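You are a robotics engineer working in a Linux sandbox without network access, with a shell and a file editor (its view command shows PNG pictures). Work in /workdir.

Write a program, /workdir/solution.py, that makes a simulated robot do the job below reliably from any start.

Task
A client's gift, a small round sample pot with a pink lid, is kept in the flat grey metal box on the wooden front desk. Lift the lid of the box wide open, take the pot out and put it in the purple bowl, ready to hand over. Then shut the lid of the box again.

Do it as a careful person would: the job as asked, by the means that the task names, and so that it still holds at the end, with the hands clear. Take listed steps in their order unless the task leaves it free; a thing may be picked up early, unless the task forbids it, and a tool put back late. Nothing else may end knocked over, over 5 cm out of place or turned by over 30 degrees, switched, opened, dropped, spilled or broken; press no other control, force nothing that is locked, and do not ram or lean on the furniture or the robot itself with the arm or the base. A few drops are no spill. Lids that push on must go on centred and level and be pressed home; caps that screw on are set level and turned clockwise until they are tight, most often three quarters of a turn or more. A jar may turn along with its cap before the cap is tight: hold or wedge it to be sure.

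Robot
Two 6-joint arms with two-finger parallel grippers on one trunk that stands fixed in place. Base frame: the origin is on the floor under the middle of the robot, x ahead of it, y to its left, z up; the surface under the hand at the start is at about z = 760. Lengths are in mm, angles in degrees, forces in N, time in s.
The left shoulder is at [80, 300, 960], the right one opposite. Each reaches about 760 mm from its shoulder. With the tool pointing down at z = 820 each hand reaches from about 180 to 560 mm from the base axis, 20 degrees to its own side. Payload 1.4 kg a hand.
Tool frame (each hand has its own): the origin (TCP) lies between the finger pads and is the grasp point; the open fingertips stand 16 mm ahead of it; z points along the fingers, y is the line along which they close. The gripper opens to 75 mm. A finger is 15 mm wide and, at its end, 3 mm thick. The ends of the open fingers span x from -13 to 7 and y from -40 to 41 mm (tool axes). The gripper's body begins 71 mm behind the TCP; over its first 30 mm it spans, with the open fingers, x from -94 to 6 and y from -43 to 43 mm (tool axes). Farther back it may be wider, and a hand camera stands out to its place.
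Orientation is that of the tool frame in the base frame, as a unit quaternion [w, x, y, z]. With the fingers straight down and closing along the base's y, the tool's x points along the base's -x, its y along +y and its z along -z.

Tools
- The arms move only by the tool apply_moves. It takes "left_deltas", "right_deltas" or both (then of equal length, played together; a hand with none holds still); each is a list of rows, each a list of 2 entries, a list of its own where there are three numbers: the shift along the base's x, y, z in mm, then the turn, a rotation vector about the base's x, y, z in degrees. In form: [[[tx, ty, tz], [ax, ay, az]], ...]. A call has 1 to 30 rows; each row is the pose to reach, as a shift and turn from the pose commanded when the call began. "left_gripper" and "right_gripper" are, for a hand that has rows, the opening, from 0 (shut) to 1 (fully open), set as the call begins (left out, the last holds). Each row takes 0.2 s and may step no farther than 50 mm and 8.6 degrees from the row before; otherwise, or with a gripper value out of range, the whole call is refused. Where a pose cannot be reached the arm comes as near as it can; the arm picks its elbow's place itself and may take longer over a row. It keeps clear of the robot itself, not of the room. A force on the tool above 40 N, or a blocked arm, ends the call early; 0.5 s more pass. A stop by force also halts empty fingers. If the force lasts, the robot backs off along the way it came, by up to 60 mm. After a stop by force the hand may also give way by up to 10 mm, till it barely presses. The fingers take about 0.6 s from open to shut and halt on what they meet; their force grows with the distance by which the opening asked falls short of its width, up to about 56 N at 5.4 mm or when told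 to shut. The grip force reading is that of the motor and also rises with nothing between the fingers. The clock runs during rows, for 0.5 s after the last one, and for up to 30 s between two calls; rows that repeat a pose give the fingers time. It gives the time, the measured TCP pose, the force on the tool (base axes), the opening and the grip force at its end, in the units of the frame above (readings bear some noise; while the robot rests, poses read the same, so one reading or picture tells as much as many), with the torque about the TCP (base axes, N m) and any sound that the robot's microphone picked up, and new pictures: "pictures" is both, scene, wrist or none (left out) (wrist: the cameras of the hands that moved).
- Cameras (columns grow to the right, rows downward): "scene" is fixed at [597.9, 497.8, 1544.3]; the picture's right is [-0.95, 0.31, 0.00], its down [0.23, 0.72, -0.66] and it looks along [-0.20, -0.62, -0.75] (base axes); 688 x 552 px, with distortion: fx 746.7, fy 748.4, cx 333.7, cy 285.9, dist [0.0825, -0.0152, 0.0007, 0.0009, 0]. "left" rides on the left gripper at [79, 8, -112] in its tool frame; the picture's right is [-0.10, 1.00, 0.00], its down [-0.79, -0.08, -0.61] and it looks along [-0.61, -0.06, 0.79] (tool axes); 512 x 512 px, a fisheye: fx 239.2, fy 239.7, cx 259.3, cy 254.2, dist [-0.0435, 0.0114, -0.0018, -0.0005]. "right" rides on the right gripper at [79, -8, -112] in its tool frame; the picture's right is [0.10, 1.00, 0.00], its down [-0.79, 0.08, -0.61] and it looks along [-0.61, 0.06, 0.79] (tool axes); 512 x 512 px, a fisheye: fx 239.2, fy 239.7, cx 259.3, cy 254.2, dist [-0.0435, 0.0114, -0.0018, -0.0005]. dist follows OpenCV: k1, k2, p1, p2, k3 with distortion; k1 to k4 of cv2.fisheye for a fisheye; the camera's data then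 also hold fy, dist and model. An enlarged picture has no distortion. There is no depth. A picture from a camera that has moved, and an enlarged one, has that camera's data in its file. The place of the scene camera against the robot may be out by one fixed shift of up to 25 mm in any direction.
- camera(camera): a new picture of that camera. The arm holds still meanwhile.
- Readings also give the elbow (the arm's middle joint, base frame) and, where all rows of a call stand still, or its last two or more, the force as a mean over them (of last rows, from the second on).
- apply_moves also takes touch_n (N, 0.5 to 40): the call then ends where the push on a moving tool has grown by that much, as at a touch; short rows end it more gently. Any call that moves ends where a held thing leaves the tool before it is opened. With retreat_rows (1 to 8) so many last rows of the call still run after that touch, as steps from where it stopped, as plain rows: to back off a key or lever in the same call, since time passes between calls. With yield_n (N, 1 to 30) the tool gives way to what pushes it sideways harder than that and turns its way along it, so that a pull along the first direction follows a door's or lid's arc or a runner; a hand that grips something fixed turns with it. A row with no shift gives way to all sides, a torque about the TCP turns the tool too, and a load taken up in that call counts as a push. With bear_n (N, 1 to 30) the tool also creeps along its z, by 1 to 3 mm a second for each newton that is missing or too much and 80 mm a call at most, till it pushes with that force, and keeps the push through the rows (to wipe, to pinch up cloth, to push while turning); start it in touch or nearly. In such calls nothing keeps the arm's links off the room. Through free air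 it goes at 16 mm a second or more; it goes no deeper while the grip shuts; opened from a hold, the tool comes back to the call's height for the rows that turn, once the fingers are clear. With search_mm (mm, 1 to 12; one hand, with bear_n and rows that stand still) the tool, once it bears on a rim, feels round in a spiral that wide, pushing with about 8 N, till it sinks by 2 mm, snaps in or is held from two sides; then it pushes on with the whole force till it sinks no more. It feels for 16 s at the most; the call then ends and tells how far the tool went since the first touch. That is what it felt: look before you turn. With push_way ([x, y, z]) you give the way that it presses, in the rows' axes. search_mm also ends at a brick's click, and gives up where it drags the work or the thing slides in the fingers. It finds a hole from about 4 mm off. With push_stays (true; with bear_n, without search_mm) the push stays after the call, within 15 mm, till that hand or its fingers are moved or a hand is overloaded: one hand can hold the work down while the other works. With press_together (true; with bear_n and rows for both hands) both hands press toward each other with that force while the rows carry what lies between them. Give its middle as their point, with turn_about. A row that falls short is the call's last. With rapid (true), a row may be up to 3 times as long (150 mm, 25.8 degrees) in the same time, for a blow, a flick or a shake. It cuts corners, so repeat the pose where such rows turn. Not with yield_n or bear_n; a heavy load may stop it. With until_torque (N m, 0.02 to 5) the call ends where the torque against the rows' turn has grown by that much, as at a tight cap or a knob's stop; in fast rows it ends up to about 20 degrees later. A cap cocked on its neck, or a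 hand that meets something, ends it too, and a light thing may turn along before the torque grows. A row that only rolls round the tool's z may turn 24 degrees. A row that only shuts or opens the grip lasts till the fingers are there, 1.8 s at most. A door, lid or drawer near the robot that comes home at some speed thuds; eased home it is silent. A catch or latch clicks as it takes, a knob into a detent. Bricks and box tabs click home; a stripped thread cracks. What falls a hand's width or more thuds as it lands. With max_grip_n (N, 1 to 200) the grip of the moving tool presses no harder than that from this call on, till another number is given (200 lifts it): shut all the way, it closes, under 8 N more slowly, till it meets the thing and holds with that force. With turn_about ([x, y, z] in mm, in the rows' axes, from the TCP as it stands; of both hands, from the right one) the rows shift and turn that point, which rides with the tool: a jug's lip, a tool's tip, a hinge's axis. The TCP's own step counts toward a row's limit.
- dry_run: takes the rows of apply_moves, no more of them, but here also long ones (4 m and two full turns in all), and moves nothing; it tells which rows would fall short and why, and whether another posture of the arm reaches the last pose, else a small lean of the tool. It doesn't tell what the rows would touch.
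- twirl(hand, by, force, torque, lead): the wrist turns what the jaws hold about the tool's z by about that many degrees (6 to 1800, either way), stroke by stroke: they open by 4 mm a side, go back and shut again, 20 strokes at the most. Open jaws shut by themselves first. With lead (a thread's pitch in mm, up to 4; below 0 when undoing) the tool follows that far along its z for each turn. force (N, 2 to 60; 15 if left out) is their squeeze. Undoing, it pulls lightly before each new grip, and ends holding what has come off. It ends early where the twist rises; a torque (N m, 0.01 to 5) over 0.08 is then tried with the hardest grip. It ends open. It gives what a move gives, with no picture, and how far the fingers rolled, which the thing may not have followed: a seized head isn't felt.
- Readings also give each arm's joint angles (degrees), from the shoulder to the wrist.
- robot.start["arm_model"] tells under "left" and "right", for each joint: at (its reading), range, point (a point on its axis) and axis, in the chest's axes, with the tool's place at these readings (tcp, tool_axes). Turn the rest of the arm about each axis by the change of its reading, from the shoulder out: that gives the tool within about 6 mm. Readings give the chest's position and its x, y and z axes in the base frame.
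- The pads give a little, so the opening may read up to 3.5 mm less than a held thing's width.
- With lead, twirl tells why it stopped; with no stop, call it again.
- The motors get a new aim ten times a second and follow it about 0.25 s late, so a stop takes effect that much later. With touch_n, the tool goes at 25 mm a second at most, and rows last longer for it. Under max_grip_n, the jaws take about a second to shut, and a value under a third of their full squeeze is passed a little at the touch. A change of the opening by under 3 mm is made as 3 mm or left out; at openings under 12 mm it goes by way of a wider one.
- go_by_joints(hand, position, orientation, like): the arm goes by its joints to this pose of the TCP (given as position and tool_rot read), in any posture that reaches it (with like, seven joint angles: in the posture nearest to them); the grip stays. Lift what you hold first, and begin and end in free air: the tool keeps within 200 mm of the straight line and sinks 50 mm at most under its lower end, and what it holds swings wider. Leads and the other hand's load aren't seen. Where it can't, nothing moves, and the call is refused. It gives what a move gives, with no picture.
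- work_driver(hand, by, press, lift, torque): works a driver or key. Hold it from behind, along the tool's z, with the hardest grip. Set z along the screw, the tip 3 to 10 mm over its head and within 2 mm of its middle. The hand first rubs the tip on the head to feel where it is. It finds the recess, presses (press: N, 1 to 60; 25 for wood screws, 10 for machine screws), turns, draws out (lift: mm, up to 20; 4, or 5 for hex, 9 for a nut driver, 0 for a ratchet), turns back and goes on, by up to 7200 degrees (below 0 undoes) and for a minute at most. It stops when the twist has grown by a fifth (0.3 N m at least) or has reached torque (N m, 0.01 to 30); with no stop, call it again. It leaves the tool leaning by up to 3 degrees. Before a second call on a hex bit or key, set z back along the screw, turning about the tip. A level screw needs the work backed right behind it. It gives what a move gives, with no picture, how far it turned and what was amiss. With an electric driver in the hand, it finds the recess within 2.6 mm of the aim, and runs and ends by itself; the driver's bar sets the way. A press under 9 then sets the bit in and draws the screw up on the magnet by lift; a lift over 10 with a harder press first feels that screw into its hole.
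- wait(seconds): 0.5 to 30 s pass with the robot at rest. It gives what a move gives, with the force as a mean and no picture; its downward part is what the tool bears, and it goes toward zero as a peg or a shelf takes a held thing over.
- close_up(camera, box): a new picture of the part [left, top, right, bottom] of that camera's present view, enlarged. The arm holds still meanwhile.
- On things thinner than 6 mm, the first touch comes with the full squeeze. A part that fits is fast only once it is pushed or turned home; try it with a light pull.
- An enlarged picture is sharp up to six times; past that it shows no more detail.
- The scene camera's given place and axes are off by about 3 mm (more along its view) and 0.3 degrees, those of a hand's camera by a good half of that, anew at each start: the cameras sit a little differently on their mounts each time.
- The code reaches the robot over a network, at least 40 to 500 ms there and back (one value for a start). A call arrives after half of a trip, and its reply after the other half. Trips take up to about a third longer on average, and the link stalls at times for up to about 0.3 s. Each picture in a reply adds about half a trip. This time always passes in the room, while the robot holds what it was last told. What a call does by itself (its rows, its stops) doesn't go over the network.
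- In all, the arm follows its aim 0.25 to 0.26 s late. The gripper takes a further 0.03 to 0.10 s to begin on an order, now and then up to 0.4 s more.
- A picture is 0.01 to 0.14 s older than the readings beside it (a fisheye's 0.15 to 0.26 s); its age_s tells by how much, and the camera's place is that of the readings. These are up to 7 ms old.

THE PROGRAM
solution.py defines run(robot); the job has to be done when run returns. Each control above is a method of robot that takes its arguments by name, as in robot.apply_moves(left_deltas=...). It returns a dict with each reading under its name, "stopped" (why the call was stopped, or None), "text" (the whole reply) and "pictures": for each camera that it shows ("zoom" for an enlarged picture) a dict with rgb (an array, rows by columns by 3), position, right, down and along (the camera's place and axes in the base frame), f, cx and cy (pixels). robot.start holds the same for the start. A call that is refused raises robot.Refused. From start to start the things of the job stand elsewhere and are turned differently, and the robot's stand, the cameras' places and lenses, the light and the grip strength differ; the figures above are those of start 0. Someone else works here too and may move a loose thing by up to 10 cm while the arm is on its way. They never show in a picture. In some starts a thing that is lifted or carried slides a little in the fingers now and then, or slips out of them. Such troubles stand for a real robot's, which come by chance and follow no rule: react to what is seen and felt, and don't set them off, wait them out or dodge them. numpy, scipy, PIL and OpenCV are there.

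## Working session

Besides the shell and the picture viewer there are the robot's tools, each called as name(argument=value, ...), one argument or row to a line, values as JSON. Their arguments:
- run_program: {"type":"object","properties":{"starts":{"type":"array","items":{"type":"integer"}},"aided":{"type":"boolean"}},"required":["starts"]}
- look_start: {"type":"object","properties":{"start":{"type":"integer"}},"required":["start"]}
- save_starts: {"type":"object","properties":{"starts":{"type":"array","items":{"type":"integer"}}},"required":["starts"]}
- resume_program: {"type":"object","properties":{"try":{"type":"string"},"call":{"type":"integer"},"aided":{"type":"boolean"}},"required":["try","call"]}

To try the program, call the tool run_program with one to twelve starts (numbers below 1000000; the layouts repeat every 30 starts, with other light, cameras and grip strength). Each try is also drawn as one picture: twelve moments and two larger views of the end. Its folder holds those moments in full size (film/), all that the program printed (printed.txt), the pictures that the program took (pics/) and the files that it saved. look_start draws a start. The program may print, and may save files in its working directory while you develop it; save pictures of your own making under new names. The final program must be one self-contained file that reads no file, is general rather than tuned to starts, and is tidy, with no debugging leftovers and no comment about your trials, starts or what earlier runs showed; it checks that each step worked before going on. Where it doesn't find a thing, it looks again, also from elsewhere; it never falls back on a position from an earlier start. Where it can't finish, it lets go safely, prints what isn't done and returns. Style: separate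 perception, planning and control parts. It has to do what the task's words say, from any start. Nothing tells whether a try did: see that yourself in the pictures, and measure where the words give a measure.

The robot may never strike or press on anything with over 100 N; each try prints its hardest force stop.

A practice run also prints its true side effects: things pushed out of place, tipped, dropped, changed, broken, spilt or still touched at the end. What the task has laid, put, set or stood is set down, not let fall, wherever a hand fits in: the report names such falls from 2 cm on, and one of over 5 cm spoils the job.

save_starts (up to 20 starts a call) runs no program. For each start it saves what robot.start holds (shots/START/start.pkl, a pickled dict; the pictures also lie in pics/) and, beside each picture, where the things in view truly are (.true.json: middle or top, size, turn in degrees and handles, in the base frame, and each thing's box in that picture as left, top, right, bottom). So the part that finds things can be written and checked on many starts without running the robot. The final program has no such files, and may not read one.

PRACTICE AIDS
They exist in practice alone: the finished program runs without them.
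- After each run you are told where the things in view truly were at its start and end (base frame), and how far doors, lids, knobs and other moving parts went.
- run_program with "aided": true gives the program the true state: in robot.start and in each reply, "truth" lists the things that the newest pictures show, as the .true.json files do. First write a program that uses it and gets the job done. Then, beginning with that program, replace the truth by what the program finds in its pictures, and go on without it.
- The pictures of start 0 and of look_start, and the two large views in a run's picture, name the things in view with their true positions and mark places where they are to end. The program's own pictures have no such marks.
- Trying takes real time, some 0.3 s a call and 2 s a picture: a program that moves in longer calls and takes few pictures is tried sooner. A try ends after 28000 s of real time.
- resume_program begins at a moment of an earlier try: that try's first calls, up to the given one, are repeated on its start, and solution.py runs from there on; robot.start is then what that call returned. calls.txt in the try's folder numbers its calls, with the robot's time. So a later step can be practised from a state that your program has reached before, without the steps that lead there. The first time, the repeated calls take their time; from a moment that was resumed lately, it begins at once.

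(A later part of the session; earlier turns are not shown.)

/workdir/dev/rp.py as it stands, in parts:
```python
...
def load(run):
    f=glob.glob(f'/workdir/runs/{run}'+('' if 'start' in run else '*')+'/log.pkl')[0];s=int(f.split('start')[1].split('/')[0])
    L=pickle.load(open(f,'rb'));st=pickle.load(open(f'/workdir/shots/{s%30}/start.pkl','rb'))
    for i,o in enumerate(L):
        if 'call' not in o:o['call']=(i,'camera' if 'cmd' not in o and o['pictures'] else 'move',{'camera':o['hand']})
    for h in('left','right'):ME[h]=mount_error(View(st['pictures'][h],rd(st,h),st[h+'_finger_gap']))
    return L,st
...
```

View /workdir/runs/049_start132/film.png

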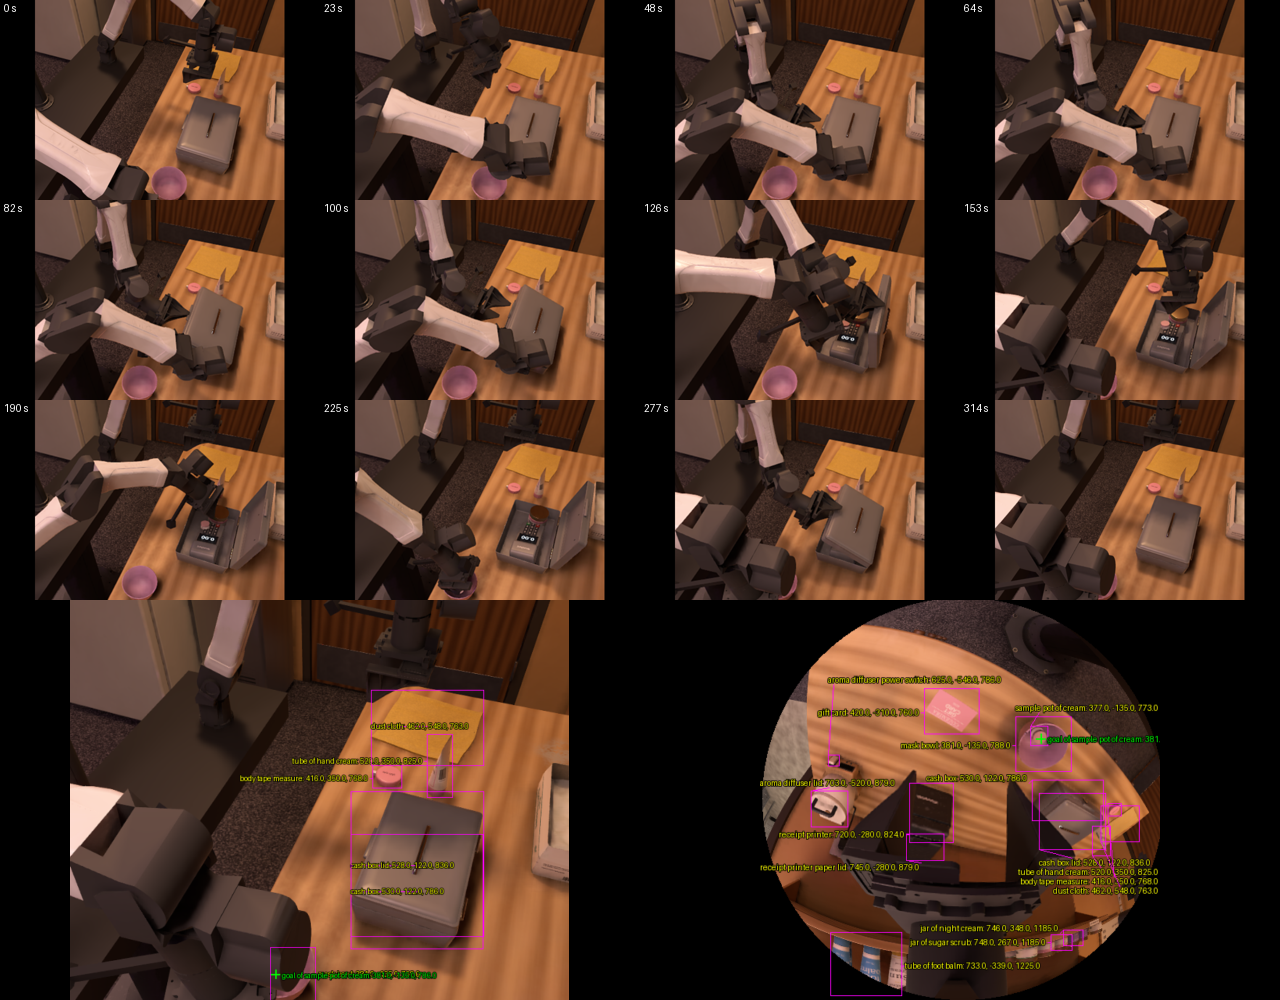

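```bash
cd /workdir && cmp solution.py runs/049_start132/solution.py && echo same; head -40 runs/049_start132/calls.txt | cut -c1-260; ls runs/049_start132/pics | head -40; ls runs/049_start132/film
```

```text
same
1 2.1 s apply_moves
2 4.2 s apply_moves
3 5.6 s wait
4 6.1 s camera
5 16.0 s apply_moves
6 17.6 s wait
7 18.0 s camera
8 22.9 s apply_moves
9 24.2 s apply_moves
10 25.4 s apply_moves
11 26.9 s wait
12 27.3 s camera
13 29.8 s apply_moves
14 31.0 s apply_moves
15 32.1 s apply_moves
16 33.5 s wait
17 34.0 s camera
18 36.4 s apply_moves
19 37.5 s apply_moves
20 39.2 s apply_moves
21 40.7 s apply_moves
22 42.3 s apply_moves
23 46.0 s apply_moves
24 47.5 s apply_moves
25 49.0 s wait
26 49.4 s camera
27 51.9 s apply_moves
28 53.1 s apply_moves
29 54.5 s wait
30 54.9 s camera
31 57.3 s apply_moves
32 58.4 s apply_moves
33 59.6 s apply_moves
34 60.7 s apply_moves
35 61.9 s apply_moves
36 63.0 s apply_moves
37 64.1 s apply_moves
38 65.7 s apply_moves
39 67.3 s apply_moves
40 69.1 s apply_moves
000_left.json
000_left.png
000_right.json
000_right.png
000_scene.json
000_scene.png
005_left.json
005_left.png
009_left.json
009_left.png
015_right.json
015_right.png
021_right.json
021_right.png
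033_left.json
033_left.png
038_left.json
038_left.png
079_left.json
079_left.png
106_left.json
106_left.png
111_left.json
111_left.png
115_left.json
115_left.png
116_zoom.json
116_zoom.png
121_right.json
121_right.png
123_right.json
123_right.png
127_right.json
127_right.png
129_right.json
129_right.png
130_zoom.json
130_zoom.png
136_right.json
136_right.png
00_0s.png
01_23s.png
02_48s.png
03_64s.png
04_82s.png
05_100s.png
06_126s.png
07_153s.png
08_190s.png
09_225s.png
10_277s.png
11_314s.png
```

```bash
cd /workdir && python - <<'E'
import json,cv2,numpy as np
d='runs/049_start132/'
ims=[]
for n in ['000_right','005_left','009_left','015_right','021_right','033_left']:
    j=json.load(open(d+'pics/'+n+'.json'))
    print(n,{k:j[k] for k in j if k in('position','along')})
    im=cv2.imread(d+'pics/'+n+'.png'); im=cv2.resize(im,(420,420)); cv2.putText(im,n,(5,20),0,0.7,(0,255,255),2); ims.append(im)
top=np.vstack([np.hstack(ims[:3]),np.hstack(ims[3:])])
f=[cv2.resize(cv2.imread(d+'film/'+n),(420,337)) for n in ['00_0s.png','01_23s.png','02_48s.png']]
cv2.imwrite('check132.png',np.vstack([top,np.hstack(f)]))
E
```

```text
000_right {'position': [318.1, -306.4, 997.3], 'along': [0.6104, 0.0699, -0.789]}
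005_left {'position': [215.5, 180.3, 1032.3], 'along': [0.9514, -0.0687, -0.3001]}
009_left {'position': [239.5, 183.9, 1007.8], 'along': [0.9512, -0.0878, -0.2957]}
015_right {'position': [383.3, -122.5, 943.8], 'along': [0.6282, 0.5527, -0.5475]}
021_right {'position': [386.6, -100.4, 917.2], 'along': [0.6328, 0.548, -0.5471]}
033_left {'position': [311.0, 191.8, 871.9], 'along': [0.6772, -0.6377, -0.3672]}
```

View /workdir/check132.png

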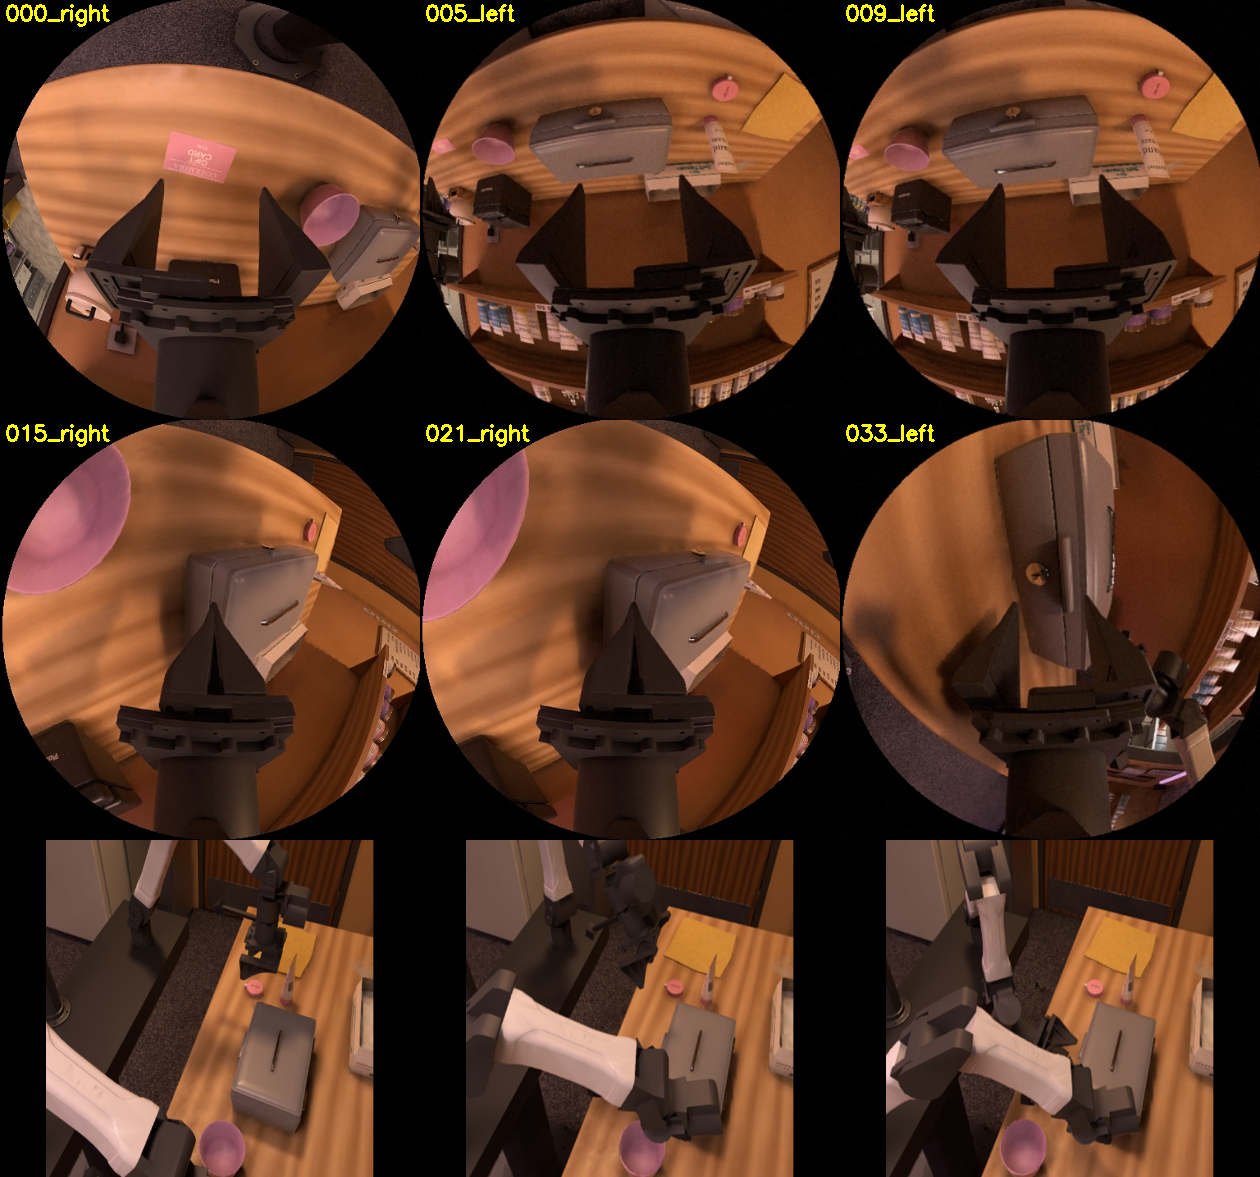

